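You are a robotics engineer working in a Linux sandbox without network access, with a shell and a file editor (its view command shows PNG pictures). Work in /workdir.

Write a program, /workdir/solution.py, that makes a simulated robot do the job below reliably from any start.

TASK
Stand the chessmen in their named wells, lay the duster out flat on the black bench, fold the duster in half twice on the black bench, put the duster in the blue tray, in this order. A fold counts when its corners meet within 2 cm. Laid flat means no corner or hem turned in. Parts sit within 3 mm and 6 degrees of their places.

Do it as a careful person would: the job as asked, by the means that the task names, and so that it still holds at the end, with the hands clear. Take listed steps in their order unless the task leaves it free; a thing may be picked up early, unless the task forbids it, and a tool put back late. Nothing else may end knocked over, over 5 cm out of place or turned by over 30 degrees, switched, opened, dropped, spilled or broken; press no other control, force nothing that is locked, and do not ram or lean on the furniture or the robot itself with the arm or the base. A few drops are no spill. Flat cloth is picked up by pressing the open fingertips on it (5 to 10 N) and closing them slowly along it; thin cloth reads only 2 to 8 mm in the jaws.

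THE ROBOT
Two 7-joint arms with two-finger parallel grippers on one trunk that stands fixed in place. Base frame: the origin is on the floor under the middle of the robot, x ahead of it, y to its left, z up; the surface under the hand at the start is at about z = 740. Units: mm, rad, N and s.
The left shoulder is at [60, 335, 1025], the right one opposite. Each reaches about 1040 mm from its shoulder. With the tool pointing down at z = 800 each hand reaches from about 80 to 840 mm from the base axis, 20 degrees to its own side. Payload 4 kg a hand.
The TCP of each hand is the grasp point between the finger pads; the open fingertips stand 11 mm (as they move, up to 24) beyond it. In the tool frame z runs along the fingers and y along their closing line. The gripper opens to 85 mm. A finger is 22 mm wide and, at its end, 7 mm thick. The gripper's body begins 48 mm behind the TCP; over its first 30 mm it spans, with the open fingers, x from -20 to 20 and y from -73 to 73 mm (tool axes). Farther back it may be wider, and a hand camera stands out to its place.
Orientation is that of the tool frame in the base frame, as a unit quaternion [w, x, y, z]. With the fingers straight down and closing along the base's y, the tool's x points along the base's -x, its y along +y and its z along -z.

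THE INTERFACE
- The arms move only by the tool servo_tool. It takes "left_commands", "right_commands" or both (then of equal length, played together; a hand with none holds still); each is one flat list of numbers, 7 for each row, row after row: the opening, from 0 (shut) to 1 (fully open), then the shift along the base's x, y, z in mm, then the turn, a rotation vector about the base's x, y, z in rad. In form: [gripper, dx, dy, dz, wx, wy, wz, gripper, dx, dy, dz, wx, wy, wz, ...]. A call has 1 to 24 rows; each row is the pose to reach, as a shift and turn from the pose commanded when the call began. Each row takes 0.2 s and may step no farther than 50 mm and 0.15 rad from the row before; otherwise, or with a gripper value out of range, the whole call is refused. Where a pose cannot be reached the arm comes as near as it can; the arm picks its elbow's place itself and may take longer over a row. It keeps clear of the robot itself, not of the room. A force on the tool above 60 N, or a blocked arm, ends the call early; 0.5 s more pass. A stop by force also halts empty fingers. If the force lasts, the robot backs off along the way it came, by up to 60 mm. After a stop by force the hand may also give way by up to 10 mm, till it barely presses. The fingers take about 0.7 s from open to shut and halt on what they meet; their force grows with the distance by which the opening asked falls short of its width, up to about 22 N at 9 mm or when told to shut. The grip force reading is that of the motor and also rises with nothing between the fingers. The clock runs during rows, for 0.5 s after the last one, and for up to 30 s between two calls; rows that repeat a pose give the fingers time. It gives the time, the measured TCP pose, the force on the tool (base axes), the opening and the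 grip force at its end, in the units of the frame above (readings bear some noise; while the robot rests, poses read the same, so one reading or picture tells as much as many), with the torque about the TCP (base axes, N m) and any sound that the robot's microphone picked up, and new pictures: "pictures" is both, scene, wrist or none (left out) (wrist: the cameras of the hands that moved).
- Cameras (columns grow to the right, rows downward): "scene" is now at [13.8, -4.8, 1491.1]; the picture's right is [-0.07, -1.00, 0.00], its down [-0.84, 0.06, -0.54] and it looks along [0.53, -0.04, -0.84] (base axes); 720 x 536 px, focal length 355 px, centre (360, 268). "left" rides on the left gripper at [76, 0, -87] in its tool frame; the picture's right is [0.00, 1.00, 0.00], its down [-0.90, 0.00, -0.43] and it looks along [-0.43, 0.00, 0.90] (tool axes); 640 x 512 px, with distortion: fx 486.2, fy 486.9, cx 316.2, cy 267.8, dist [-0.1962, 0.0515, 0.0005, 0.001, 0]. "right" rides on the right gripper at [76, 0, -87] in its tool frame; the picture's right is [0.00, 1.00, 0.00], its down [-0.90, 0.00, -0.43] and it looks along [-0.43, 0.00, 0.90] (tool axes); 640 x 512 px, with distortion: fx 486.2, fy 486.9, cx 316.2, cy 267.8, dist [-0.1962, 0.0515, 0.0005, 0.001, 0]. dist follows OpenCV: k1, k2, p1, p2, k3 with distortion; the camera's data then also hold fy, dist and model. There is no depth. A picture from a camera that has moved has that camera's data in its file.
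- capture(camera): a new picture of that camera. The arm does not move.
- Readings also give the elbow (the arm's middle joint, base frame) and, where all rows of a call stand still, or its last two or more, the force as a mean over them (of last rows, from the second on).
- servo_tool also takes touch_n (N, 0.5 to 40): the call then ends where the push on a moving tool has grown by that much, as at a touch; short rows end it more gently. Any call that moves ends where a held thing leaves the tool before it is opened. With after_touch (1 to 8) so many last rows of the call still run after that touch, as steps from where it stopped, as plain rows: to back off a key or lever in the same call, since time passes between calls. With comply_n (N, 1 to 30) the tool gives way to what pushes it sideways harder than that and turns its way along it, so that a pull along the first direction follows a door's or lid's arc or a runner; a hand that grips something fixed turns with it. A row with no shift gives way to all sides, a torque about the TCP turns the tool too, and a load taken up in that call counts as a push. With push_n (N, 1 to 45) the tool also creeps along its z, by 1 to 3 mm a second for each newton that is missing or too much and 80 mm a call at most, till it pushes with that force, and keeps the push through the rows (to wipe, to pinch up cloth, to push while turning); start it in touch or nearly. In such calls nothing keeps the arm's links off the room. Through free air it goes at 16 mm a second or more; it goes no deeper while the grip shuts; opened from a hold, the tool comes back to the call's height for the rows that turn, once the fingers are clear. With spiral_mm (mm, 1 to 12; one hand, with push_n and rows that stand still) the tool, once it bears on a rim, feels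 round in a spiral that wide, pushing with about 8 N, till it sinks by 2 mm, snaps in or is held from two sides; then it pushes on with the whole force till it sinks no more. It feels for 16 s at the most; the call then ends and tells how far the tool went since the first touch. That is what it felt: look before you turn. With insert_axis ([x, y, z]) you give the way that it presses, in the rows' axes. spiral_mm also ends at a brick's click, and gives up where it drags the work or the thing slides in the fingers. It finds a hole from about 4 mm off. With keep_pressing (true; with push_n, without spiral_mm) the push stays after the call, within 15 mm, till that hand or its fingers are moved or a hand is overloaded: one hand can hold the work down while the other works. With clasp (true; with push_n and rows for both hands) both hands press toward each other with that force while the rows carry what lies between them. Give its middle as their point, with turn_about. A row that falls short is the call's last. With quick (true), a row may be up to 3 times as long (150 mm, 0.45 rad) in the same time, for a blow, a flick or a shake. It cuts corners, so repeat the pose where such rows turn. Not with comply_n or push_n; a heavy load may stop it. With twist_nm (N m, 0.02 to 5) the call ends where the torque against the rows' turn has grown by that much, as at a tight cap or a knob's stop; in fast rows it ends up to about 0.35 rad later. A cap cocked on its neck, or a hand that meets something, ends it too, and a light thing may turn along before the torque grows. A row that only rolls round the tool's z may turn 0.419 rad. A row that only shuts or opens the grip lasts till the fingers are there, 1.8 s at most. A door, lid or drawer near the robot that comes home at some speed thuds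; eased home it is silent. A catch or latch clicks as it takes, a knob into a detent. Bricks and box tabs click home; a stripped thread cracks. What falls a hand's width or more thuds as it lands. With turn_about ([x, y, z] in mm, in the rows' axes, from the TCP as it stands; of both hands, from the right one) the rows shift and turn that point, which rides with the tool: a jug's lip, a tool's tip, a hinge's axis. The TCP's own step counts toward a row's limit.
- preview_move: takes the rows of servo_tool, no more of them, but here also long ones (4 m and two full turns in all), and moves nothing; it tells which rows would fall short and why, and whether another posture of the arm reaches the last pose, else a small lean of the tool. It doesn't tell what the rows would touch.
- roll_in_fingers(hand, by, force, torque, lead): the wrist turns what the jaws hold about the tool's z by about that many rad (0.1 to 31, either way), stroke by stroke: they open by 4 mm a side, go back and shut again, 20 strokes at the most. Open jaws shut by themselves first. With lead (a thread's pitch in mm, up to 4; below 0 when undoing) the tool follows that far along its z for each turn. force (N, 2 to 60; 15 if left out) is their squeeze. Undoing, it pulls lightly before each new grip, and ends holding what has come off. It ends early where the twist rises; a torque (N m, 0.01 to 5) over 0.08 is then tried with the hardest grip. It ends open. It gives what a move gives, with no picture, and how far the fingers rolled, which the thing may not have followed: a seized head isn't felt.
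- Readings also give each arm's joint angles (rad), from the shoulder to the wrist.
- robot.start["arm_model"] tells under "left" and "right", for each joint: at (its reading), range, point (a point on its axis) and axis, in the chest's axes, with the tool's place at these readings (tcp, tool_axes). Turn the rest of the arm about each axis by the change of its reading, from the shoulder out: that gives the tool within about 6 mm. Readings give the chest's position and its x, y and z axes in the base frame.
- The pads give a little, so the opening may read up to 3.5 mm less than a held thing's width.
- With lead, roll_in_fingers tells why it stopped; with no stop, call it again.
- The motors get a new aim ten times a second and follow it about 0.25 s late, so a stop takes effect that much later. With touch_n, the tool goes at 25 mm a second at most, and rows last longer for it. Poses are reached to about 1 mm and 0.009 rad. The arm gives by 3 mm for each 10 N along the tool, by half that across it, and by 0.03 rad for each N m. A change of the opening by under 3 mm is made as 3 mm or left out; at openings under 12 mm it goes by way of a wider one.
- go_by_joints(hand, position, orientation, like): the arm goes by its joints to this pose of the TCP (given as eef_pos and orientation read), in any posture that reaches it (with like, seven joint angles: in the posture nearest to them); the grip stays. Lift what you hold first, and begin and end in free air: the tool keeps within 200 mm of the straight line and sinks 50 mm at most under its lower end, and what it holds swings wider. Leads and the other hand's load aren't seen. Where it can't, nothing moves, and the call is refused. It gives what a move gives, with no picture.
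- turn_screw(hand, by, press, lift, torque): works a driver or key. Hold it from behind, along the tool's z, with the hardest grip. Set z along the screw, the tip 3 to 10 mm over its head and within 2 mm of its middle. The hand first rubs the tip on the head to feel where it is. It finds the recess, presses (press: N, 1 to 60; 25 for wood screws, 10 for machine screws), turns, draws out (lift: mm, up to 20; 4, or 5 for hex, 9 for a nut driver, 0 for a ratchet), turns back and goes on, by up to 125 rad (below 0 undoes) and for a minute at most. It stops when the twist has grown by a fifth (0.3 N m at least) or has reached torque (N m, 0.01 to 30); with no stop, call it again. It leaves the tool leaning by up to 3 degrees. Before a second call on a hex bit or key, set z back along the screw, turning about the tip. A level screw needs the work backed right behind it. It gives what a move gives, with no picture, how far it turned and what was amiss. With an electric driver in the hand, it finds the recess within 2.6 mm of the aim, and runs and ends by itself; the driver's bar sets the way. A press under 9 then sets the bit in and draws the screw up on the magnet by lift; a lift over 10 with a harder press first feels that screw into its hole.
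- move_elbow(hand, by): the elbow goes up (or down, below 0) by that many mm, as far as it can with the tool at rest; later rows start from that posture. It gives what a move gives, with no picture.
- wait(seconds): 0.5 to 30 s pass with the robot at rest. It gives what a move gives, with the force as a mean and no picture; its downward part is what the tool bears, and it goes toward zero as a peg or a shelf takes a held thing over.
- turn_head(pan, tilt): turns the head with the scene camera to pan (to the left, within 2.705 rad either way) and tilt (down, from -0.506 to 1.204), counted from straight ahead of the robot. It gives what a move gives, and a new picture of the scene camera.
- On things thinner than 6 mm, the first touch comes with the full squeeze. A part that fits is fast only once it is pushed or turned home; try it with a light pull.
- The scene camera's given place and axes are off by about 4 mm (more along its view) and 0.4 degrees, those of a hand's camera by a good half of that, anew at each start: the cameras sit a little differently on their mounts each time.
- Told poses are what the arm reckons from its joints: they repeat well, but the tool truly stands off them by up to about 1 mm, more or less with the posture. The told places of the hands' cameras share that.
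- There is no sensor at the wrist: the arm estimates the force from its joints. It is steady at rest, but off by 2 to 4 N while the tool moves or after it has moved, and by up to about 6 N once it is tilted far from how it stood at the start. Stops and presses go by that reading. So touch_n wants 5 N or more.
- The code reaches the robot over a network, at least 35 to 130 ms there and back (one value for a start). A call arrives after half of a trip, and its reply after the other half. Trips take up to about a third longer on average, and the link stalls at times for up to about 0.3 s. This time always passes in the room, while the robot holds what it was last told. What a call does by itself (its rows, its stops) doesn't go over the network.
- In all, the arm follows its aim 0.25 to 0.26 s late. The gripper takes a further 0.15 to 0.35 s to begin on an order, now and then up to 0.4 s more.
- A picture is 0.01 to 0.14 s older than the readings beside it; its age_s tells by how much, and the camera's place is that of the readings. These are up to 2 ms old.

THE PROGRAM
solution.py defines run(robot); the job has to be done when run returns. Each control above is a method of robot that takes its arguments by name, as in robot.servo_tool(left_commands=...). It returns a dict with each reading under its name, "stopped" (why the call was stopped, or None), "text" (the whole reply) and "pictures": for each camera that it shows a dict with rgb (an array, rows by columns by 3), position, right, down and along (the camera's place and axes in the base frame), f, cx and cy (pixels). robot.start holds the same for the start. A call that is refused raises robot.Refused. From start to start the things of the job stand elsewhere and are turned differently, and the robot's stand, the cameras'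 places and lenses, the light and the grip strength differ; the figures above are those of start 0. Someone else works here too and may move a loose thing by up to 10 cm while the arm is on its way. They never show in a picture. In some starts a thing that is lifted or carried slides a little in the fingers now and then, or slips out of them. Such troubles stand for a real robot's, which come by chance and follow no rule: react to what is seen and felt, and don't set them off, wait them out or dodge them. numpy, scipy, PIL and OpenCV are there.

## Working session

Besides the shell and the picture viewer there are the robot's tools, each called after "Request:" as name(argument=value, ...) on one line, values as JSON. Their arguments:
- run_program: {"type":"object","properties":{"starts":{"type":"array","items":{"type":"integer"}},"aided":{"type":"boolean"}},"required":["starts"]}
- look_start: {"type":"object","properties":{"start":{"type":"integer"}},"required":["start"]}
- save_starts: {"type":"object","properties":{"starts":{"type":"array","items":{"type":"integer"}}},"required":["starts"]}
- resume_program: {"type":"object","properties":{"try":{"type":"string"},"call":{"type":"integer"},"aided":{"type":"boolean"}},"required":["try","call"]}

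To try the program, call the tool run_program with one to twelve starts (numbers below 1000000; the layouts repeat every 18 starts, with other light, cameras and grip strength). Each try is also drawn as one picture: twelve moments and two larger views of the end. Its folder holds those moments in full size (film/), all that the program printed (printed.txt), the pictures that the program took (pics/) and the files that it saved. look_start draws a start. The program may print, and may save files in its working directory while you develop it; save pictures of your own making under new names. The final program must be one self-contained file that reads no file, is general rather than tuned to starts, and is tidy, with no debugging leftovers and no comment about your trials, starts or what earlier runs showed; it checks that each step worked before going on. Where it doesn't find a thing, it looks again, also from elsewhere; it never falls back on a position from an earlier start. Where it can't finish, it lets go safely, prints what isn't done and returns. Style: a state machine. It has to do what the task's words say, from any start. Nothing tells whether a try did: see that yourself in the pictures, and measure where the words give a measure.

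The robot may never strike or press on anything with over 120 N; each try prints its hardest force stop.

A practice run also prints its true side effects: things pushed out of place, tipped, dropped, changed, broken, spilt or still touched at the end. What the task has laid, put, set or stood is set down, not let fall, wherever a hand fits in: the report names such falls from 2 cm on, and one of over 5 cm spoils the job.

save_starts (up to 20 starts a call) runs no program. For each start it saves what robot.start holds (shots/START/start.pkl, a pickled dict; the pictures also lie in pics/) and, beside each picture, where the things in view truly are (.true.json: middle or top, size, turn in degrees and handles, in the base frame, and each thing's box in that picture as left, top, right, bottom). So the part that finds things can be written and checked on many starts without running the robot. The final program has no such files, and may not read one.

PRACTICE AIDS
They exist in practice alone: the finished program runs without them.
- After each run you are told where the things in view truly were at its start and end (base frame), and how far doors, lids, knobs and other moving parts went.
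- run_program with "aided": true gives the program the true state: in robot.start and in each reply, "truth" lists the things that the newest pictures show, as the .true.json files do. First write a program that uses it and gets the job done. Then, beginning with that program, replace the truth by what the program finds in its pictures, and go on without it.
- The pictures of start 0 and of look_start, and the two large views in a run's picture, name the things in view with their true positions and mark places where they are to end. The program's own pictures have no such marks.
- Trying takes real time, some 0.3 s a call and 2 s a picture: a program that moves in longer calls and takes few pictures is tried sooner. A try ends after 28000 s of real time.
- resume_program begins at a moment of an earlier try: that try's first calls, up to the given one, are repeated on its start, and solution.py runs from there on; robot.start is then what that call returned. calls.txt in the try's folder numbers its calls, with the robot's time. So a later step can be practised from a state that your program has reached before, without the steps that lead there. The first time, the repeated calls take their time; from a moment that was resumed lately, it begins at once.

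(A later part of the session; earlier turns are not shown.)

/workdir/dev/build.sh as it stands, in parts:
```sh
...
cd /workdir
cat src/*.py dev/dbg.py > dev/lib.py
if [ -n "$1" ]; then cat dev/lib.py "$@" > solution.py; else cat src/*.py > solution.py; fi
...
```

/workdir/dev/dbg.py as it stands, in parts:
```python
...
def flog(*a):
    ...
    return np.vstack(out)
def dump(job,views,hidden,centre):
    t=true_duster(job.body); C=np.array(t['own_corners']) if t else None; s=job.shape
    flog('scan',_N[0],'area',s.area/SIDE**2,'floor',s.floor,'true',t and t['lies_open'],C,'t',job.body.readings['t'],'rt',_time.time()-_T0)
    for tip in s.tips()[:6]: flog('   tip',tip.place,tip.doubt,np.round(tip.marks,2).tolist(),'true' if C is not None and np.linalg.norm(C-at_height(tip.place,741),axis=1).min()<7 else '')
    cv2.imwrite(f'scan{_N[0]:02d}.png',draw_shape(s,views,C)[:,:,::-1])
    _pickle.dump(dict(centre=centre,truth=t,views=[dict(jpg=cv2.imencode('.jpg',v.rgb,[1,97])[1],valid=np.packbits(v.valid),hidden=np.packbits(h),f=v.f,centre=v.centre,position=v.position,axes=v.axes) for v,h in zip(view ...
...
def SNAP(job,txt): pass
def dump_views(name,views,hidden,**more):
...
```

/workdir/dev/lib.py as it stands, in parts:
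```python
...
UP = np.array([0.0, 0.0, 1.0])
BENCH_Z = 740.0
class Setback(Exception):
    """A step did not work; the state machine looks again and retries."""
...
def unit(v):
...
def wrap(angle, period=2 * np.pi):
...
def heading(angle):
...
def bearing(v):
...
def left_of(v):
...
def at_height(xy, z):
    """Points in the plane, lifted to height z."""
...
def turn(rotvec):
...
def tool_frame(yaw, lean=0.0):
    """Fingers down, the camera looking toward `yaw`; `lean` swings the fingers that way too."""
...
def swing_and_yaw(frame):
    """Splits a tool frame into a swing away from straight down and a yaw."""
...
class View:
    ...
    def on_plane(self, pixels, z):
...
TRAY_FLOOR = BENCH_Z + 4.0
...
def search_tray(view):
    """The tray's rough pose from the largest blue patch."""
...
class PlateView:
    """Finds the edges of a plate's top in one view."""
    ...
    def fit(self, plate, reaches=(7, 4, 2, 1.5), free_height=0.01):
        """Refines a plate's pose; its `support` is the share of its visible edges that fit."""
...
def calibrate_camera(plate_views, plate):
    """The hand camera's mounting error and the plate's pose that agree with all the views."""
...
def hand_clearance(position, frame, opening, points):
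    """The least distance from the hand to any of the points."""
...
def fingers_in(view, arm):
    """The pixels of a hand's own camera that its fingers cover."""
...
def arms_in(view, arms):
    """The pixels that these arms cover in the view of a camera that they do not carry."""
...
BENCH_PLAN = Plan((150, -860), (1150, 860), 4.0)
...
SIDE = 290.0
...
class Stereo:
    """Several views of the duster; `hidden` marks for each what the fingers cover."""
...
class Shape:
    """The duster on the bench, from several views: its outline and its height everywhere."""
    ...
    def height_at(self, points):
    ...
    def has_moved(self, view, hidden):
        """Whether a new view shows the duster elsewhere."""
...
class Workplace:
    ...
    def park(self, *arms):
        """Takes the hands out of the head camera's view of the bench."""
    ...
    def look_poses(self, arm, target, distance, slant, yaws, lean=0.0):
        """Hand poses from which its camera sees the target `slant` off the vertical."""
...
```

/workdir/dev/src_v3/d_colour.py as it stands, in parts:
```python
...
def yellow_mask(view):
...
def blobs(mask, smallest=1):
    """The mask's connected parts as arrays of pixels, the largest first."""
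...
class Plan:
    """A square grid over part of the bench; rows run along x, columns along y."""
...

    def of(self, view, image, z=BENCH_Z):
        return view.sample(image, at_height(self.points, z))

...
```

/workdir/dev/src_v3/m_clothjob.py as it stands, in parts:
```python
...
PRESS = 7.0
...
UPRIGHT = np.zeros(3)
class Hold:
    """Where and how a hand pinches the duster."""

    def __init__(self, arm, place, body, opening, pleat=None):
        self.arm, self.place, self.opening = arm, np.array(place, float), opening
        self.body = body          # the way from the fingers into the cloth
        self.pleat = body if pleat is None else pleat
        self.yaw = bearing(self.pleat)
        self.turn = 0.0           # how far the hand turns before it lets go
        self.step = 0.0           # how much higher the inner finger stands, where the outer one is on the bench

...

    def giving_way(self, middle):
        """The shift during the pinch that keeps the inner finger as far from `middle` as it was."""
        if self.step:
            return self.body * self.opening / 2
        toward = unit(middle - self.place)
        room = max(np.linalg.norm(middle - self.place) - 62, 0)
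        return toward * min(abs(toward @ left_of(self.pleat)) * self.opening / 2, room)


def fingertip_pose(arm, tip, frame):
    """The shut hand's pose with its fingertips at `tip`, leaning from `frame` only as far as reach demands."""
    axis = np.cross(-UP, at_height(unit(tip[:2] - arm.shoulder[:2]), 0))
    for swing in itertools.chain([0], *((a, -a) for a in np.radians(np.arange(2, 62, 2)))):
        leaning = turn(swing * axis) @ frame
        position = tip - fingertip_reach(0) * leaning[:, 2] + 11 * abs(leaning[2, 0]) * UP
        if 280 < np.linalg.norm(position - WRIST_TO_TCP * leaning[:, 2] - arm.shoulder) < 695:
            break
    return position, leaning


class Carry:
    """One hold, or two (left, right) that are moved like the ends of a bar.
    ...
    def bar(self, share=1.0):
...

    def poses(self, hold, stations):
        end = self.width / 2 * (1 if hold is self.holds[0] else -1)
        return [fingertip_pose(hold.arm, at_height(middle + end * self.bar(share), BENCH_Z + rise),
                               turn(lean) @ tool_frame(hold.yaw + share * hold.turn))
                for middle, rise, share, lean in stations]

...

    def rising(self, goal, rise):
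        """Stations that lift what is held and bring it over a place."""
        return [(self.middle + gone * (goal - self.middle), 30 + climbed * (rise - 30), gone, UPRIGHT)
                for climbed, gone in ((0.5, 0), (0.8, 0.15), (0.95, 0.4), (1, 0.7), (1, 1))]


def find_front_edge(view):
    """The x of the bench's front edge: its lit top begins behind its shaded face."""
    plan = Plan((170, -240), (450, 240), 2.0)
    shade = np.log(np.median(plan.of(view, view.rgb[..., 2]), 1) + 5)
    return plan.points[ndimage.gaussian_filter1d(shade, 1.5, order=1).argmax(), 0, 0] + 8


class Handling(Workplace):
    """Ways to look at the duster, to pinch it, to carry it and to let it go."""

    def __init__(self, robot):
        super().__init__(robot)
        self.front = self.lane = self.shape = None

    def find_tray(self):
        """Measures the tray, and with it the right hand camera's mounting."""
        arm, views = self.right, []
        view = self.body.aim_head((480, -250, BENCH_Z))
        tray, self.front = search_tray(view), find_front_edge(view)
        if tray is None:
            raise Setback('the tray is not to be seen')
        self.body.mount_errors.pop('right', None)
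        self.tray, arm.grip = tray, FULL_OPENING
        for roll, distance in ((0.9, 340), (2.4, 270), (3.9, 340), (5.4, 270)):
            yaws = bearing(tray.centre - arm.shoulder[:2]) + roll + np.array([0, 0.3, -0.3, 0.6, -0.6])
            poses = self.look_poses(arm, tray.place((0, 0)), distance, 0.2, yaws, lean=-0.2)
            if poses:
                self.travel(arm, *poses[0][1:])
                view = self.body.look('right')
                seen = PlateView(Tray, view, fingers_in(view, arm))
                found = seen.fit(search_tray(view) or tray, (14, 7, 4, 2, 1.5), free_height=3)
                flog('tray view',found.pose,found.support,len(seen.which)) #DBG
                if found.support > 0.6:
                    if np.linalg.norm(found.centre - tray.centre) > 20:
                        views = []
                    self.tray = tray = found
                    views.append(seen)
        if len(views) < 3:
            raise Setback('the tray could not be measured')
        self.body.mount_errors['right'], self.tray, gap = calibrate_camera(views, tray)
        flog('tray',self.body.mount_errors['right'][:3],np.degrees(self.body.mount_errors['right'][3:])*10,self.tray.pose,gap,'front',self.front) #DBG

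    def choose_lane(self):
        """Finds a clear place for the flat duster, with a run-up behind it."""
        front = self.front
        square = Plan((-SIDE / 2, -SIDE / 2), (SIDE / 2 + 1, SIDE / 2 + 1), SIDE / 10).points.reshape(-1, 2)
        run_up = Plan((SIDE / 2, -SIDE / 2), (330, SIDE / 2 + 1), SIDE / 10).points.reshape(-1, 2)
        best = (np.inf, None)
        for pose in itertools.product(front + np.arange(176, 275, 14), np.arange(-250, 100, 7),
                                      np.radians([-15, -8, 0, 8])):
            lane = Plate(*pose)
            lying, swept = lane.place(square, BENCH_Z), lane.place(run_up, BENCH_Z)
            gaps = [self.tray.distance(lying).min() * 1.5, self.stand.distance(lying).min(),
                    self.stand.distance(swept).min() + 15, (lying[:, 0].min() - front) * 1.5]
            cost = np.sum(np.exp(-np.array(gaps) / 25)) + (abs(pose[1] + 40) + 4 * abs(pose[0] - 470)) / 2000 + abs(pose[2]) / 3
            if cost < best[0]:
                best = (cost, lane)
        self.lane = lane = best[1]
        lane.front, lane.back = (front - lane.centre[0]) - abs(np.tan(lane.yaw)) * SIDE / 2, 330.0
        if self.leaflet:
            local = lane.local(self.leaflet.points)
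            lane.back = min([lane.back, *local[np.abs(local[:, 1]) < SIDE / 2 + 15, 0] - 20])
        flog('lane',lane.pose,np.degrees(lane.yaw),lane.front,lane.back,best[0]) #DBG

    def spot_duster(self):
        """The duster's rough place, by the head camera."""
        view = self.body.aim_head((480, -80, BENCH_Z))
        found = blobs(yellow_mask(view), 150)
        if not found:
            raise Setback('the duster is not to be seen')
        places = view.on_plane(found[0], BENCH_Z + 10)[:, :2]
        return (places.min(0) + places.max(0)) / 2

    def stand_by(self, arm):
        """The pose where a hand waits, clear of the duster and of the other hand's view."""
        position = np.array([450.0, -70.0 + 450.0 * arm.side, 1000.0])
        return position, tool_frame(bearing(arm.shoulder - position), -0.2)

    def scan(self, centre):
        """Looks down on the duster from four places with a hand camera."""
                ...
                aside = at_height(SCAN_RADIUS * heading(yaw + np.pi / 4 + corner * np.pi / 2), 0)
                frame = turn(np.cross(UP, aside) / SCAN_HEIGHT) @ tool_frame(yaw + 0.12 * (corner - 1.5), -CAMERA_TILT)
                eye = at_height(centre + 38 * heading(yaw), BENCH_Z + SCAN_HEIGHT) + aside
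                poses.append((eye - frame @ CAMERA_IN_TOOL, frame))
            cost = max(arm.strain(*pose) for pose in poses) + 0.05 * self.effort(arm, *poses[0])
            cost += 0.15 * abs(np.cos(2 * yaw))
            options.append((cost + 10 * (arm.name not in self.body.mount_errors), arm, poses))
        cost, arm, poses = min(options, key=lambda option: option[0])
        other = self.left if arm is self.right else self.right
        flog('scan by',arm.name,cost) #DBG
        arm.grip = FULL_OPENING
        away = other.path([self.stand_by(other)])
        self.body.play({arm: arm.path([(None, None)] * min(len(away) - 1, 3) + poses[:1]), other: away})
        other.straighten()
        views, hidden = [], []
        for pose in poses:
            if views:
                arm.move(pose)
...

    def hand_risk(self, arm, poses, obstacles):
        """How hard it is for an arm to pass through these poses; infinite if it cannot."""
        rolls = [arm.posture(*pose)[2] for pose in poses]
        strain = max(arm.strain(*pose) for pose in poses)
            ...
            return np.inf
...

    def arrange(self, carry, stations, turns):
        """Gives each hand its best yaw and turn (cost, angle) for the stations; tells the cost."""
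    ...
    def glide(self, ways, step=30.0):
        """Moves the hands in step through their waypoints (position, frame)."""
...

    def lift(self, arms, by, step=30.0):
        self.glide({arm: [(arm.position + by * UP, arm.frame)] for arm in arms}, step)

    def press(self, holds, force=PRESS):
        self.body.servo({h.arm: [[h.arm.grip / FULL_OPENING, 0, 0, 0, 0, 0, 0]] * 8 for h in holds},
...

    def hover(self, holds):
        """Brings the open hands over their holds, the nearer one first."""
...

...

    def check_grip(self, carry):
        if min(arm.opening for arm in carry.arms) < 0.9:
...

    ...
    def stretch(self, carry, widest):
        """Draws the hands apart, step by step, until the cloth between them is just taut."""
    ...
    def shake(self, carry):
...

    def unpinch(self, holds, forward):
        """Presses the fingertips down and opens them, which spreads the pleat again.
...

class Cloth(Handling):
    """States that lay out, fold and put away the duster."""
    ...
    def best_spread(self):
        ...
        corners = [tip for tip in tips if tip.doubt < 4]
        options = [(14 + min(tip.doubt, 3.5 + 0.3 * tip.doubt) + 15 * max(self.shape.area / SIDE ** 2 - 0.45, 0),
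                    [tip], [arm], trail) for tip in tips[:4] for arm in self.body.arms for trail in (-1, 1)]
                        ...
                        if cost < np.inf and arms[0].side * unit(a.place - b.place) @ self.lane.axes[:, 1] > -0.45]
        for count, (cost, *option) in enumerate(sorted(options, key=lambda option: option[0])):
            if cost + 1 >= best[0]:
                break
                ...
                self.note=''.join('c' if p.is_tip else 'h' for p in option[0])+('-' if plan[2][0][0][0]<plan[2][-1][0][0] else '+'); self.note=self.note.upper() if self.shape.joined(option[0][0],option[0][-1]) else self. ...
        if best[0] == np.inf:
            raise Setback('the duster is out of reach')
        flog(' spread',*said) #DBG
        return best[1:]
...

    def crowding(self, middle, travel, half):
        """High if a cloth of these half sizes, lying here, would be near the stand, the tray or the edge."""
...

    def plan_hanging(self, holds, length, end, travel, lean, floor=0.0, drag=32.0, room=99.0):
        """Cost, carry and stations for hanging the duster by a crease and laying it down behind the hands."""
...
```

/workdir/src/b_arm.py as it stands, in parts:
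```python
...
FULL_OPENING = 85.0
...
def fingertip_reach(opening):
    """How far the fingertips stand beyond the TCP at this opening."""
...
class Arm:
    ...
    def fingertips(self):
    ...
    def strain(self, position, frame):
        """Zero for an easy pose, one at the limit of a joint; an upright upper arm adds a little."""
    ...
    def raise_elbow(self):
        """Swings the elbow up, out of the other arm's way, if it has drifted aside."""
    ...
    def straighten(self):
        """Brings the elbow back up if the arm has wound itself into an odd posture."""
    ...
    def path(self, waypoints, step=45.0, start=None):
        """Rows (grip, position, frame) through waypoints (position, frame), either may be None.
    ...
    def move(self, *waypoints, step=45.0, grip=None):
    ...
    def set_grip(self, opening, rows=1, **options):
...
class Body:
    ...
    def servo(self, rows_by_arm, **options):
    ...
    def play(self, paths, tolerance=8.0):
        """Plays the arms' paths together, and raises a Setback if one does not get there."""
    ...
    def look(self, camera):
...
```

```bash
cd /workdir && python3 - <<'E'
s=open('src/m_clothjob.py').read()
def swap(a,b,new):
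    global s
    i=s.index(a); j=s.index(b,i) if b else len(s); s=s[:i]+new+s[j:]

swap('    def giving_way','def fingertip_pose','''    def leaning(self, tip, lean, opening=0.0):
        """The hand with its fingertips at `tip`, the fingers swung toward the cloth's body."""
        frame = turn(at_height(-lean * left_of(self.body), 0)) @ tool_frame(self.yaw)
        return tip - fingertip_reach(opening) * frame[:, 2], frame

    def giving_way(self, middle):
        """The shift during the pinch that keeps the inner finger as far from `middle` as it was."""
        if self.step:
            return self.body * self.opening / 2
        toward = unit(middle - self.place)
        room = max(np.linalg.norm(middle - self.place) - 62, 0)
        return toward * min(abs(toward @ left_of(self.pleat)) * self.opening / 2, room)

    def spreading(self, frame, forward, outward):
        """Steps (opening, shift) in which the jaws open and move on, so that the cloth stays taut."""
        ways = np.array([forward, outward])
        shares = np.abs(ways @ frame[:2, 1])
        steps = [(opening, shares * opening / 2) for opening in np.linspace(14, self.opening, 4)]
        steps += [(self.opening, shares * self.opening / 2 + further) for further in ((7, 2), (14, 4), (21, 6))]
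        return [(opening, at_height(gone @ ways, 0)) for opening, gone in steps]


''')
swap('    def poses(self, hold','    def rising','''    def end(self, hold):
        return 0 if len(self.holds) == 1 else 1 if hold is self.holds[0] else -1

    def poses(self, hold, stations):
        half = self.end(hold) * self.width / 2
        return [fingertip_pose(hold.arm, at_height(middle + half * self.bar(share), BENCH_Z + rise),
                               turn(lean) @ tool_frame(hold.yaw + share * hold.turn))
                for middle, rise, share, lean in stations]

    def ways(self, stations):
        return {hold.arm: self.poses(hold, stations) for hold in self.holds}

    def follow_hands(self):
        """Takes the holds' places, and the width between them, from where the fingertips are."""
        for hold in self.holds:
            hold.place = hold.arm.fingertips[:2]
        self.width = np.linalg.norm(self.holds[0].place - self.holds[-1].place)

''')
swap('class Handling','    def choose_lane','''class Handling(Workplace):
    """Ways to look at the duster, to pinch it, to carry it and to let it go."""

    def __init__(self, robot):
        super().__init__(robot)
        self.front = self.lane = self.shape = None

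    def measure_tray(self, stances):
        """Looks at the tray with the right hand's camera; returns the views that agree on it."""
        arm, views = self.right, []
        self.park()
        for view in self.head_views((480, -250)):
            tray = search_tray(view)
            if tray:
                break
        else:
            raise Setback('the tray is not to be seen')
        self.tray, self.front, arm.grip = tray, self.front or find_front_edge(view), FULL_OPENING
        for roll, distance in stances:
            yaws = bearing(tray.centre - arm.shoulder[:2]) + roll + np.array([0, 0.3, -0.3, 0.6, -0.6])
            poses = self.look_poses(arm, tray.place((0, 0)), distance, 0.2, yaws, lean=-0.2)
            if poses:
                self.travel(arm, *poses[0][1:])
                view = self.body.look('right')
                seen = PlateView(Tray, view, fingers_in(view, arm))
                found = seen.fit(search_tray(view) or tray, (14, 7, 4, 2, 1.5), free_height=3)
                flog('tray view',found.pose,found.support,len(seen.which)) #DBG
                if found.support > 0.6:
                    if np.linalg.norm(found.centre - tray.centre) > 20:
                        views = []
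                    self.tray = tray = found
                    views.append(seen)
        return views

    def calibrate_on_tray(self):
        """Measures the tray from all round, and with it the right hand camera's mounting."""
        views = self.measure_tray(((0.9, 340), (2.4, 270), (3.9, 340), (5.4, 270)))
        if len(views) < 3:
            raise Setback('the tray could not be measured')
        self.body.mount_errors['right'], self.tray, _ = calibrate_camera(views, self.tray)
        flog('tray',self.body.mount_errors['right'][:3],np.degrees(self.body.mount_errors['right'][3:])*10,self.tray.pose,'front',self.front) #DBG

''')
s=s.replace('''                    self.stand.distance(swept).min() + 15, (lying[:, 0].min() - front) * 1.5]
''','''                    self.stand.distance(swept).min() + 15, (lying[:, 0].min() - front) * 1.5,
                    *(np.linalg.norm(lying[:, :2] - place, axis=1).min() - 30 for place in self.loose_places())]
''')
swap('    def spot_duster','    def stand_by','''    def spot_duster(self):
        """Rough places on the duster, by the head camera."""
        self.park()
        for view in self.head_views((480, -40)):
            for pixels in blobs(yellow_mask(view), 150):
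                places = view.on_plane(pixels, BENCH_Z + 10)[:, :2]
                if BENCH_PLAN.holds(places.mean(0)):
                    return places
        raise Setback('the duster is not to be seen')

''')
swap("        other = self.left if arm is self.right else self.right\n        flog('scan by'","    def hand_risk",'''        other = self.body.other(arm)
        flog('scan by',arm.name,cost) #DBG
        arm.grip = FULL_OPENING
        away = other.path([self.stand_by(other)])
        self.body.play({arm: arm.path([(None, None)] * min(len(away) - 1, 3) + poses[:1]), other: away})
        other.straighten()
        self.shape = Shape(self.look_from(arm, poses), centre)
        arm.straighten()
        dump(self, centre) #DBG
        return self.shape

    def look_from(self, arm, poses):
        views, hidden = [], []
        for pose in poses:
            if np.linalg.norm(pose[0] - arm.position) > 5:
                arm.move(pose)
            views.append(self.body.look(arm.name))
            hidden.append(fingers_in(views[-1], arm))
        self.last_views=views,hidden #DBG
        return Stereo(views, hidden)

    def examine_at(self, centre):
        """Scans the duster where it should be, and looks for it afresh if it is not there."""
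        try:
            if np.linalg.norm(self.scan(centre).centre - centre) > 70:
                self.scan(self.shape.centre)
        except Setback:
            self.scan(middle_of(self.spot_duster()))
        return self.shape

''')
swap('    def lift(self, arms','    def press','')
swap('    def hover','    def check_grip','''    def hover(self, holds, poses):
        """Brings the open hands to poses over their holds, and makes sure that the duster is still there."""
        for arm in self.body.arms:
            if all(hold.arm is not arm for hold in holds):
                self.travel(arm, *self.stand_by(arm))
        for hold, pose in sorted(zip(holds, poses), key=lambda pair: np.linalg.norm(pair[0].arm.position - pair[1][0])):
            hold.arm.grip = hold.opening
            self.travel(hold.arm, *pose)
            if len(holds) > 1:
                hold.arm.raise_elbow()
        view = self.body.look(hold.arm.name)
        if self.shape.has_moved(view, fingers_in(view, hold.arm) | arms_in(view, [self.body.other(hold.arm)])):
            raise Setback('the duster is not where it was')

    def pinch(self, holds, middle):
        """Presses the open fingertips on the cloth and closes them along it.

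        Meanwhile each hand gives way toward `middle`, so that two do not pull at each other.
        """
        for hold in holds:
            hold.arm.grip = hold.opening
        self.glide({h.arm: [h.pose(35)] for h in holds})
        self.glide({h.arm: [h.pose(6)] for h in holds}, 10)
        self.press(holds)
        count, rows = int(max(hold.opening for hold in holds) / 9), {}
        for hold in holds:
            openings, way = [*np.linspace(hold.opening, 15, count)[1:], 0], hold.giving_way(middle)
            rows[hold.arm] = [[o / FULL_OPENING, *way * (1 - o / hold.opening), 0, 0, 0, 0] for o in openings]
            hold.arm.grip = 0.0
        self.body.servo(rows, push_n=PRESS)
        self.body.servo({h.arm: [[0, 0, 0, rise, 0, 0, 0] for rise in (6, 14, 22, 30)] for h in holds})
        for h in holds: flog('  pinched',h.arm.name,h.place,h.opening,h.arm.opening) #DBG

    def take_up(self, holds):
        """Pinches at all the holds, deeper in the cloth where it fails."""
        missing, middle = holds, np.mean([hold.place for hold in holds], 0)
        for _ in range(3):
            self.pinch(missing, middle)
            missing = [hold for hold in holds if hold.arm.opening < 1.4]
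            if not missing:
                return
            for hold in missing:
                hold.place, hold.opening = hold.place + (3 if hold.step else 6) * hold.body, hold.opening + 7
                hold.arm.set_grip(hold.opening)
        raise Setback('the duster could not be pinched')

    def pick_up(self, carry):
        self.hover(carry.holds, [hold.pose(110) for hold in carry.holds])
        self.take_up(carry.holds)
        carry.follow_hands()

''')
swap('    def unpinch','class Cloth','''    def unpinch(self, carry, forward):
        """Presses the fingertips down and opens them, which spreads the pleat again."""
        self.press(carry.holds, 5.0)
        rows = {}
        for hold in carry.holds:
            steps = hold.spreading(hold.arm.frame, forward, carry.end(hold) * carry.bar())
            rows[hold.arm] = [[opening / FULL_OPENING, *shift, 0, 0, 0] for opening, shift in steps]
            hold.arm.grip = hold.opening
        self.body.servo(rows, push_n=5.0)
        self.body.servo({arm: [[arm.grip / FULL_OPENING, 0, 0, rise, 0, 0, 0]
                               for rise in (10, 25, 60, 100, 140)] for arm in carry.arms})

    def fit_in(self, carry, laying, forward):
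        """Shifts the stations aside, and narrows the hands if need be, till they have room to let go."""
        obstacles = self.obstacles()

        def room(hold, stations):
            poses = carry.poses(hold, stations)
            position, frame = poses[-1]
            opening, shift = hold.spreading(frame, forward, carry.end(hold) * carry.bar())[-1]
            passing = min(hand_clearance(a + t * (b - a), frame, 0, obstacles)
                          for (a, _), (b, _) in zip(poses, poses[1:]) for t in (0.3, 0.6, 1))
            return min(passing, hand_clearance(position + shift, frame, opening, obstacles))

        for carry.width in carry.width - np.array([0, 10, 20, 35, 50]) * (carry.width > 200):
            for aside in (0, 7, -7, 14, -14, 21, -21, 30, -30):
                stations = [(middle + aside * self.lane.axes[:, 1], *rest) for middle, *rest in laying]
                if min(room(hold, stations[-4:]) for hold in carry.holds) > 7:
                    flog('  fit in',aside,carry.width) #DBG
                    return stations
        raise Setback('there is no room to lay the duster down')

    def clear_place(self, coming_from):
        """A free place on the bench for the duster in a heap, with a free way to it."""
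        places = Plan((self.front + 150, -300), (640, 160), 15.0).points.reshape(-1, 2)
        gaps = [plate.distance(places) for plate in (self.stand, self.tray) if plate]
        for man in self.loose_places():
            gaps.append(np.linalg.norm(places - man, axis=1) - 30)
            gaps.append(np.min([np.linalg.norm(coming_from + t * (places - coming_from) - man, axis=1)
                                for t in (0.25, 0.5, 0.75)], 0) + 60)
        costs = np.sum(np.exp(-np.array(gaps) / 50), 0) + np.linalg.norm(places - (480, -60), axis=1) / 2500
        return places[costs.argmin()]

    def put_down(self):
        """Lowers the duster onto a free place, if a hand holds it, and opens that hand."""
        holding = [arm for arm in self.body.arms if arm.grip == 0 and arm.opening > 0.9]
        for arm in self.body.arms:
            if arm not in holding and arm.grip == 0:
                arm.set_grip(30)
        if not holding:
            return
        if len(holding) == 1:
            other = self.body.other(holding[0])
            self.travel(other, *self.stand_by(other))
        middle = np.mean([arm.fingertips for arm in holding], 0)
        goal = self.clear_place(middle[:2])
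        high = max(middle[2], BENCH_Z + 260)
        shifts = [(middle[:2], high), (goal + (50, 0), high), (goal - (30, 0), BENCH_Z + 22)]
        self.glide({arm: [fingertip_pose(arm, at_height(arm.fingertips[:2] - middle[:2] + place, height),
                                         tool_frame(swing_and_yaw(arm.frame)[1]))
                          for place, height in shifts] for arm in holding})
        for arm in holding:
            arm.set_grip(30)


''')
s=s.replace('''    def __init__(self, robot):
        super().__init__(robot)
        self.last_area = 0.0
''','''    def __init__(self, robot):
        super().__init__(robot)
        self.last_area = 0.0
        self.creases = []   # for each fold made so far, the side of the duster that its crease is on

    def move_duster(self):
        """Lifts the duster by any place that the fingers can get at, and lays it on a free place."""
        shape, obstacles, options = self.shape, self.obstacles(), []
        depth = ndimage.distance_transform_edt(shape.mask)[::12, ::12]
        places = shape.plan.points[::12, ::12][depth > min(25, 0.7 * depth.max())]
        for place, arm in itertools.product(places, self.body.arms):
            cost = shape.height_at(place) / 15 + np.linalg.norm(place - shape.centre) / 30
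            for way in heading(bearing(place - arm.shoulder[:2]) + np.arange(1, 5) * np.pi / 4).T:
                hold = Hold(arm, place, way, 56)
                gap = hand_clearance(*hold.pose(), hold.opening, obstacles)
                if gap > 9:
                    options.append((cost + 60 / gap + 3 * arm.strain(*hold.pose()), hold))
        for _, hold in sorted(options, key=lambda option: option[0] + self.whim()):
            carry, goal = Carry([hold]), self.clear_place(hold.place)
            stations = [(place, rise, 1, UPRIGHT) for place, rise in (
                (hold.place, 180), (hold.place, 350), (goal + (70, 0), 350), (goal + (40, 0), 190), (goal - (45, 0), 12))]
            if self.arrange(carry, stations, [[(abs(angle), angle) for angle in (0, 0.8, -0.8)]]) < np.inf:
                self.pick_up(carry)
                self.glide(carry.ways(stations), 30)
                self.unpinch(carry, heading(np.pi))
                return goal
        raise Setback('the duster is out of reach')
''')
s=s.replace("options = [(14 + min(tip.doubt, 3.5 + 0.3 * tip.doubt) + 15 * max(self.shape.area / SIDE ** 2 - 0.45, 0),","options = [(14 + min(tip.doubt, 3.5 + 0.3 * tip.doubt) + 15 * max(self.shape.area / SIDE ** 2 - 0.45, 0) - 1.5 * trail,")
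s=s.replace('''        for count, (cost, *option) in enumerate(sorted(options, key=lambda option: option[0])):
            if cost + 1''','''        options = [(cost + self.whim(), *option) for cost, *option in options]
        for count, (cost, *option) in enumerate(sorted(options, key=lambda option: option[0])):
            if cost + 1''')
swap("        if best[0] == np.inf:\n            raise Setback('the duster is out of reach')\n        flog(' spread'",'    def crowding','''        if best[0] < np.inf: flog(' spread',*said) #DBG
        return best[1:]

    def spread(self):
        """Hangs the duster by the best spots that show, and drags it out over the lane."""
        plan, self.last_area = self.best_spread(), self.shape.area
        if not plan:
            return self.move_duster()
        carry, rising, laying = plan
        self.pick_up(carry)
        self.glide(carry.ways(rising), 40)
        self.check_grip(carry)
        if len(carry.holds) > 1:
            self.stretch(carry, 300)
            self.glide(carry.ways(rising[-1:]))
        self.shake(carry)
        forward = unit(laying[-1][0] - laying[0][0])
        self.glide(carry.ways(self.fit_in(carry, laying, forward)), 28)
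        self.unpinch(carry, forward)
        self.note+=f'{carry.width:.0f}' #DBG
        return self.lane.centre

''')
swap('    def plan_hanging',None,'''    def plan_hanging(self, holds, length, end, travel, lean, floor=0.0):
        """Cost, carry and stations for hanging the duster by a crease and laying it down behind the hands."""
        carry, axis = Carry(holds), at_height(lean * left_of(travel), 0)
        carry.swing = wrap(bearing(left_of(travel)) - bearing(holds[0].pleat), np.pi)
        top, layers = length + 30 + 6 * floor, 4 if self.creases else 2
        profile = [(length + 64, top - floor, 0), (length + 32, length - 10 + 3 * floor, 0.1),
                   (length - 38, length - 62 + floor, 0.5), (28, 26 + layers, 0.9), (0, 7 + layers, 1)]
        laying = [(end - back * travel, floor + rise, 1, share * axis) for back, rise, share in profile]
        over = carry.middle - 50 * (floor > 0) * travel
        rising = [(carry.middle, 70, 0, UPRIGHT), (over, top, 0, UPRIGHT)]
        rising += [(over + gone * (laying[0][0] - over), top, gone, UPRIGHT) for gone in (0.5, 1)]
        leaving = [(end + ahead * travel, floor + rise, 1, axis)
                   for ahead, rise in (((25, 22), (40, 55)) if floor else ((32, 14), (46, 50)))]
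        cost = self.arrange(carry, rising + laying + leaving, [[(0, carry.swing)]] * 2)
        if cost < np.inf:
            twist = max(abs(frame[2, 0]) for hold in holds for _, frame in carry.poses(hold, laying))
            cost += 0.5 * abs(carry.swing) + 2 * (0.5 - lean) + 14 * max(twist - 0.3, 0)
        return cost, carry, rising, laying, leaving

    def best_hanging(self, options):
        """The way of travel and the plan that cost least; an option is a cost and plan_hanging's arguments."""
        best = (np.inf,)
        for extra, *option in sorted(options, key=lambda option: option[0]):
            if extra + 0.5 < best[0]:
                cost, *plan = self.plan_hanging(*option)
                cost += extra + self.whim()
                if cost < best[0]:
                    best = (cost, option[3], *plan)
                    said=(cost,extra,len(option[0]),option[2],round(np.degrees(bearing(option[3]))),option[4],round(np.degrees(plan[0].swing))) #DBG
        if best[0] == np.inf:
            raise Setback('the hands cannot take the duster where it lies')
        flog(' hang',*said) #DBG
        return best[1:]

    def hang_and_lay(self, carry, rising, laying, leaving, opening):
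        """Lifts the held crease, lays the duster down behind it, and slips the fingers off forward."""
        self.glide(carry.ways(rising), 25)
        SNAP(self,'hang') #DBG
        self.check_grip(carry)
        self.glide(carry.ways(laying), 20)
        for arm in carry.arms:
            arm.grip = opening
        self.body.servo({arm: [[opening / FULL_OPENING, 0, 0, 0, 0, 0, 0]] * 2 for arm in carry.arms})
        self.glide(carry.ways(leaving), 14)
        self.glide(carry.ways([(leaving[-1][0], 170, 1, UPRIGHT)]), 40)

    def fold_options(self, holds, ways, half, length):
        """Options for laying the folded duster, of these half sizes, on or near the lane."""
        options = []
        for (extra, angle), shift, lean in itertools.product(ways, [(0, 0), (40, 0), (0, 50), (40, 50)], (0.5, 0.3, 0.1)):
            goal, travel = self.lane.centre + shift, heading(np.radians(angle))
            extra += self.crowding(goal, travel, half) + self.crowding(goal - 65 * travel, travel, half) / 2
            extra += np.linalg.norm(goal - (500, -20)) / 150
            options.append((extra, holds, length, goal + (length - SIDE / 4) * travel, travel, lean))
        return options

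    def side_middles(self):
        corners = self.shape.corners()
        return (corners + np.roll(corners, -1, 0)) / 2

    def first_fold(self):
        """Pinches the middles of two opposite hems, lifts them, and lays the two halves down together."""
        middles, options = self.side_middles(), []
        ways = [(0, -90), (0, 90), (0.5, -105), (0.5, 75), (0.5, -75), (0.5, 105)]
        for ends in zip(middles, np.roll(middles, 2, 0)):
            if unit(ends[0] - ends[1])[1] > -0.3:
                holds = [Hold(arm, end + 17 * unit(other - end), unit(other - end), 44)
                         for arm, end, other in zip(self.body.arms, ends, ends[::-1])]
                options += self.fold_options(holds, ways, (SIDE / 4, SIDE / 2), 123)
        travel, carry, rising, laying, leaving = self.best_hanging(options)
        self.pick_up(carry)
        self.hang_and_lay(carry, rising, laying, leaving, 16)
        self.creases = [travel]
        return laying[-1][0] - 50 * travel

    def second_fold(self):
        """A pinch at the open hems would take the upper layer only. So one hand pinches the first crease
        and lifts till both layers rise in a ridge, and the other hand takes that ridge by its far end."""
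        middles = self.side_middles()
        k = np.argmax(middles @ self.creases[0])
        along, width = unit(middles[k - 2] - middles[k]), np.linalg.norm(middles[k - 2] - middles[k])
        arm = self.left if along[1] < 0 else self.right
        lifting = Hold(arm, middles[k] + 8 * along, along, 50)
        catching = Hold(self.body.other(arm), middles[k - 2] - 14 * along, -along, 76)
        holds = sorted((lifting, catching), key=lambda hold: -hold.arm.side)
        ways = [(0, 0), (0.5, -15), (0.5, 15), (2, 180), (2.5, 165)]
        travel, carry, rising, laying, leaving = self.best_hanging(self.fold_options(holds, ways, (SIDE / 4, SIDE / 4), 122))
        stances = [catching.leaning(at_height(lifting.place + ahead * along + aside * left_of(along), BENCH_Z + 155), 0.1)
                   for ahead, aside in ((184, -25), (184, 25), (146, 25), (146, -25))]
        self.hover([lifting, catching], [lifting.pose(110), stances[0]])
        self.take_up([lifting])
        self.glide({arm: [lifting.leaning(at_height(lifting.place, BENCH_Z + 100), 0.3)]}, 10)
        span = self.catch_ridge(catching, arm.fingertips + 30 * UP, stances, width + 5)
        self.glide({hold.arm: [hold.leaning(at_height(lifting.place + ahead * along, BENCH_Z + 105), 0)]
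                    for hold, ahead in ((lifting, 0), (catching, span - 6))}, 12)
        self.stretch(carry, span + 4)
        self.hang_and_lay(carry, rising[1:], laying, leaving, 24)
        self.creases = [self.creases[0], travel]
        return laying[-1][0] - 50 * travel

    def catch_ridge(self, hold, apex, stances, longest):
        """Straddles the end of the ridge just under its crest and grips it; tells how far from the apex."""
        arm, across = hold.arm, at_height(left_of(hold.body), 0)
        end = self.look_from(arm, stances).crest(apex, -hold.body, longest)
        dump_views(f'ridge{_N[0]:02d}.pkl',*self.last_views,apex=apex,along=-hold.body) #DBG
        aside = (end - apex) @ across
        end -= np.clip(aside, -16, 16) * across
        way = unit(end - apex)
        crest, down = end - 12 * way, unit(-UP + way[2] * way)
        flog('  crest',end-apex,'aside',aside) #DBG
        self.glide({arm: [hold.leaning(crest + depth * down, 0.3) for depth in (-25, 18)]}, 20)
        arm.set_grip(14, 3)
        arm.set_grip(0)
        SNAP(self,'caught') #DBG
        if arm.opening < 1.4:
            raise Setback('the ridge could not be gripped')
        return np.linalg.norm(crest - apex) - 3

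    def put_in_tray(self):
        """Scoops up the second crease, by both ends if both hands reach the tray, and lays the duster in."""
        corners, options = self.shape.corners(), []
        sides = np.roll(corners, -1, 0) - corners
        k = np.argmin([left_of(unit(side)) @ self.creases[1] for side in sides])
        along, middle = unit(sides[k]), corners[k] + sides[k] / 2 + 7 * left_of(unit(sides[k]))
        inward, half = left_of(along), max(np.linalg.norm(sides[k]) / 2 - 15, 57) * np.sign(along[1])
        to_hems = -22 * np.sign(along @ self.creases[0])
        square = self.tray.yaw + np.pi / 2 * round((bearing(-inward) - self.tray.yaw) / (np.pi / 2))
        for extra, arms, offsets in ((0, self.body.arms, (half, -half)), (5, [self.right], [to_hems]), (7, [self.left], [to_hems])):
            holds = [Hold(arm, middle + offset * along, inward, 34, along, step=4) for arm, offset in zip(arms, offsets)]
            for slant, lean, aside in itertools.product((0, -0.12), (0.5, 0.3, 0.1), (0, 12)):
                travel = heading(square + slant)
                end = self.tray.centre + (0, aside) + 51 * travel - np.mean(offsets) * left_of(-travel)
                options.append((extra + 4 * abs(slant) + aside / 30, holds, 124, end, travel, lean, TRAY_FLOOR - BENCH_Z))
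        travel, carry, rising, laying, leaving = self.best_hanging(options)
        self.pick_up(carry)
        self.hang_and_lay(carry, rising, laying, leaving, 24)
        self.creases[1] = travel
        return self.tray.centre
''')
s=s.replace('''    def __init__(self, arm, place, body, opening, pleat=None):''','''    def __init__(self, arm, place, body, opening, pleat=None, step=0.0):''').replace("self.step = 0.0           # how much","self.step = step          # how much")
s=s.replace('''def find_front_edge''','''def middle_of(places):
    return (places.min(0) + places.max(0)) / 2


def find_front_edge''')
open('src/m_clothjob.py','w').write(s)
s=open('src/d_colour.py').read()
s=s.replace('''    def of(self, view''','''    def holds(self, xy):
        return bool(np.all((self.low < xy) & (xy < self.points[-1, -1])))

    def of(self, view''')
open('src/d_colour.py','w').write(s)
s=open('dev/dbg.py').read()
s=s.replace("def dump(job,views,hidden,centre):\n","def dump(job,centre):\n    views,hidden=job.last_views\n")
open('dev/dbg.py','w').write(s)
E
ls runs/010_start7 runs/010_start7/pics | head -30; head -c 1500 shots/3/pics/000_scene.true.json; python3 - <<'E'
import cv2,numpy as np
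ims=[cv2.resize(cv2.imread(f'/workdir/shots/{k}/pics/000_scene.png')[60:460,30:630],(600,400)) for k in (1,3,5,8,13,12)]
cv2.imwrite('/workdir/pics/m.png',np.vstack([np.hstack(ims[:3]),np.hstack(ims[3:])]))
E
```

```text
runs/010_start7:
calls.txt
film
film.png
pics
printed.txt
solution.py

runs/010_start7/pics:
000_left.json
000_left.png
000_right.json
000_right.png
000_scene.json
000_scene.png
004_scene.json
004_scene.png
007_left.json
007_left.png
010_left.json
010_left.png
012_left.json
012_left.png
015_left.json
015_left.png
017_left.json
017_left.png
020_left.json
020_left.png
024_left.json
{"time_s": 0.0, "things": [{"name": "cream show stand", "centre": [526.0, 182.0, 752.0], "size": [210.0, 120.0, 24.0], "yaw": 116.0, "tilt": 0, "foot_top_z": [740.0, 764.0], "box": [245, 206, 322, 269]}, {"name": "red bishop", "centre": [283.0, 411.0, 771.0], "size": [28.0, 28.0, 63.0], "yaw": -146.0, "tilt": 0, "foot_top_z": [740.0, 803.0], "box": [177, 312, 197, 327]}, {"name": "red queen", "centre": [254.0, 169.0, 779.0], "size": [28.0, 28.0, 78.0], "yaw": 90.0, "tilt": 0, "foot_top_z": [740.0, 817.0], "box": [275, 315, 292, 334]}, {"name": "red king", "centre": [259.0, 304.0, 786.0], "size": [28.0, 28.0, 92.0], "yaw": -106.0, "tilt": 0, "foot_top_z": [740.0, 832.0], "box": [215, 315, 238, 334]}, {"name": "red bishop", "centre": [434.0, 387.0, 771.0], "size": [28.0, 28.0, 63.0], "yaw": 100.0, "tilt": 0, "foot_top_z": [740.0, 803.0], "box": [200, 257, 217, 274]}, {"name": "red rook", "centre": [515.0, 352.0, 766.0], "size": [28.0, 28.0, 52.0], "yaw": -65.0, "tilt": 0, "foot_top_z": [740.0, 792.0], "box": [218, 231, 234, 248]}, {"name": "red knight", "centre": [367.0, 273.0, 769.0], "size": [30.0, 28.0, 58.0], "yaw": 167.0, "tilt": 0, "foot_top_z": [740.0, 798.0], "box": [241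, 278, 256, 294]}, {"name": "red knight", "centre": [385.0, 162.0, 769.0], "size": [30.0, 28.0, 58.0], "yaw": 168.0, "tilt": 0, "foot_top_z": [740.0, 798.0], "box": [285, 269, 298, 286]}, {"name": "red rook", "centre": [312.0, 143.0, 766.0], "size": [28.0, 28.0, 52.0], "yaw": -15.0, "tilt": 0, "foot_top_
```

```bash
cd /workdir && ls && wc -l src/*.py dev/*.py && cat dev/build.sh
```

```text
__pycache__
dev
log.txt
pics
runs
shots
solution.py
src
start0
    76 src/a_head.py
   207 src/b_arm.py
    63 src/c_view.py
   102 src/d_colour.py
   171 src/e_chess.py
   200 src/f_stand.py
   115 src/g_hand.py
   221 src/h_duster.py
   382 src/k_chessjob.py
   721 src/m_clothjob.py
    84 dev/cl.py
     3 dev/crops.py
    71 dev/dbg.py
     5 dev/e.py
     4 dev/e_chess.py
    22 dev/e_flat.py
    54 dev/e_fold.py
    26 dev/layouts.py
  2144 dev/lib.py
    14 dev/mont.py
    18 dev/scans.py
    20 dev/seq.py
     8 dev/t.py
    12 dev/t2.py
    15 dev/t3.py
     9 dev/t_flat.py
    19 dev/t_flat2.py
    23 dev/t_pieces.py
    16 dev/t_pinch.py
    24 dev/t_plan.py
    17 dev/t_plan2.py
    19 dev/t_stand.py
     4 dev/tips.py
    10 dev/wr.py
    26 dev/x14.py
    81 dev/x4.py
    17 dev/x7.py
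    33 dev/xf.py
    68 dev/xlib.py
  5124 total
#!/bin/bash
# build.sh [experiment.py ...] : concatenates the sources into solution.py
cd /workdir
cat src/*.py dev/dbg.py > dev/lib.py
if [ -n "$1" ]; then cat dev/lib.py "$@" > solution.py; else cat src/*.py > solution.py; fi
python3 -m py_compile solution.py
```

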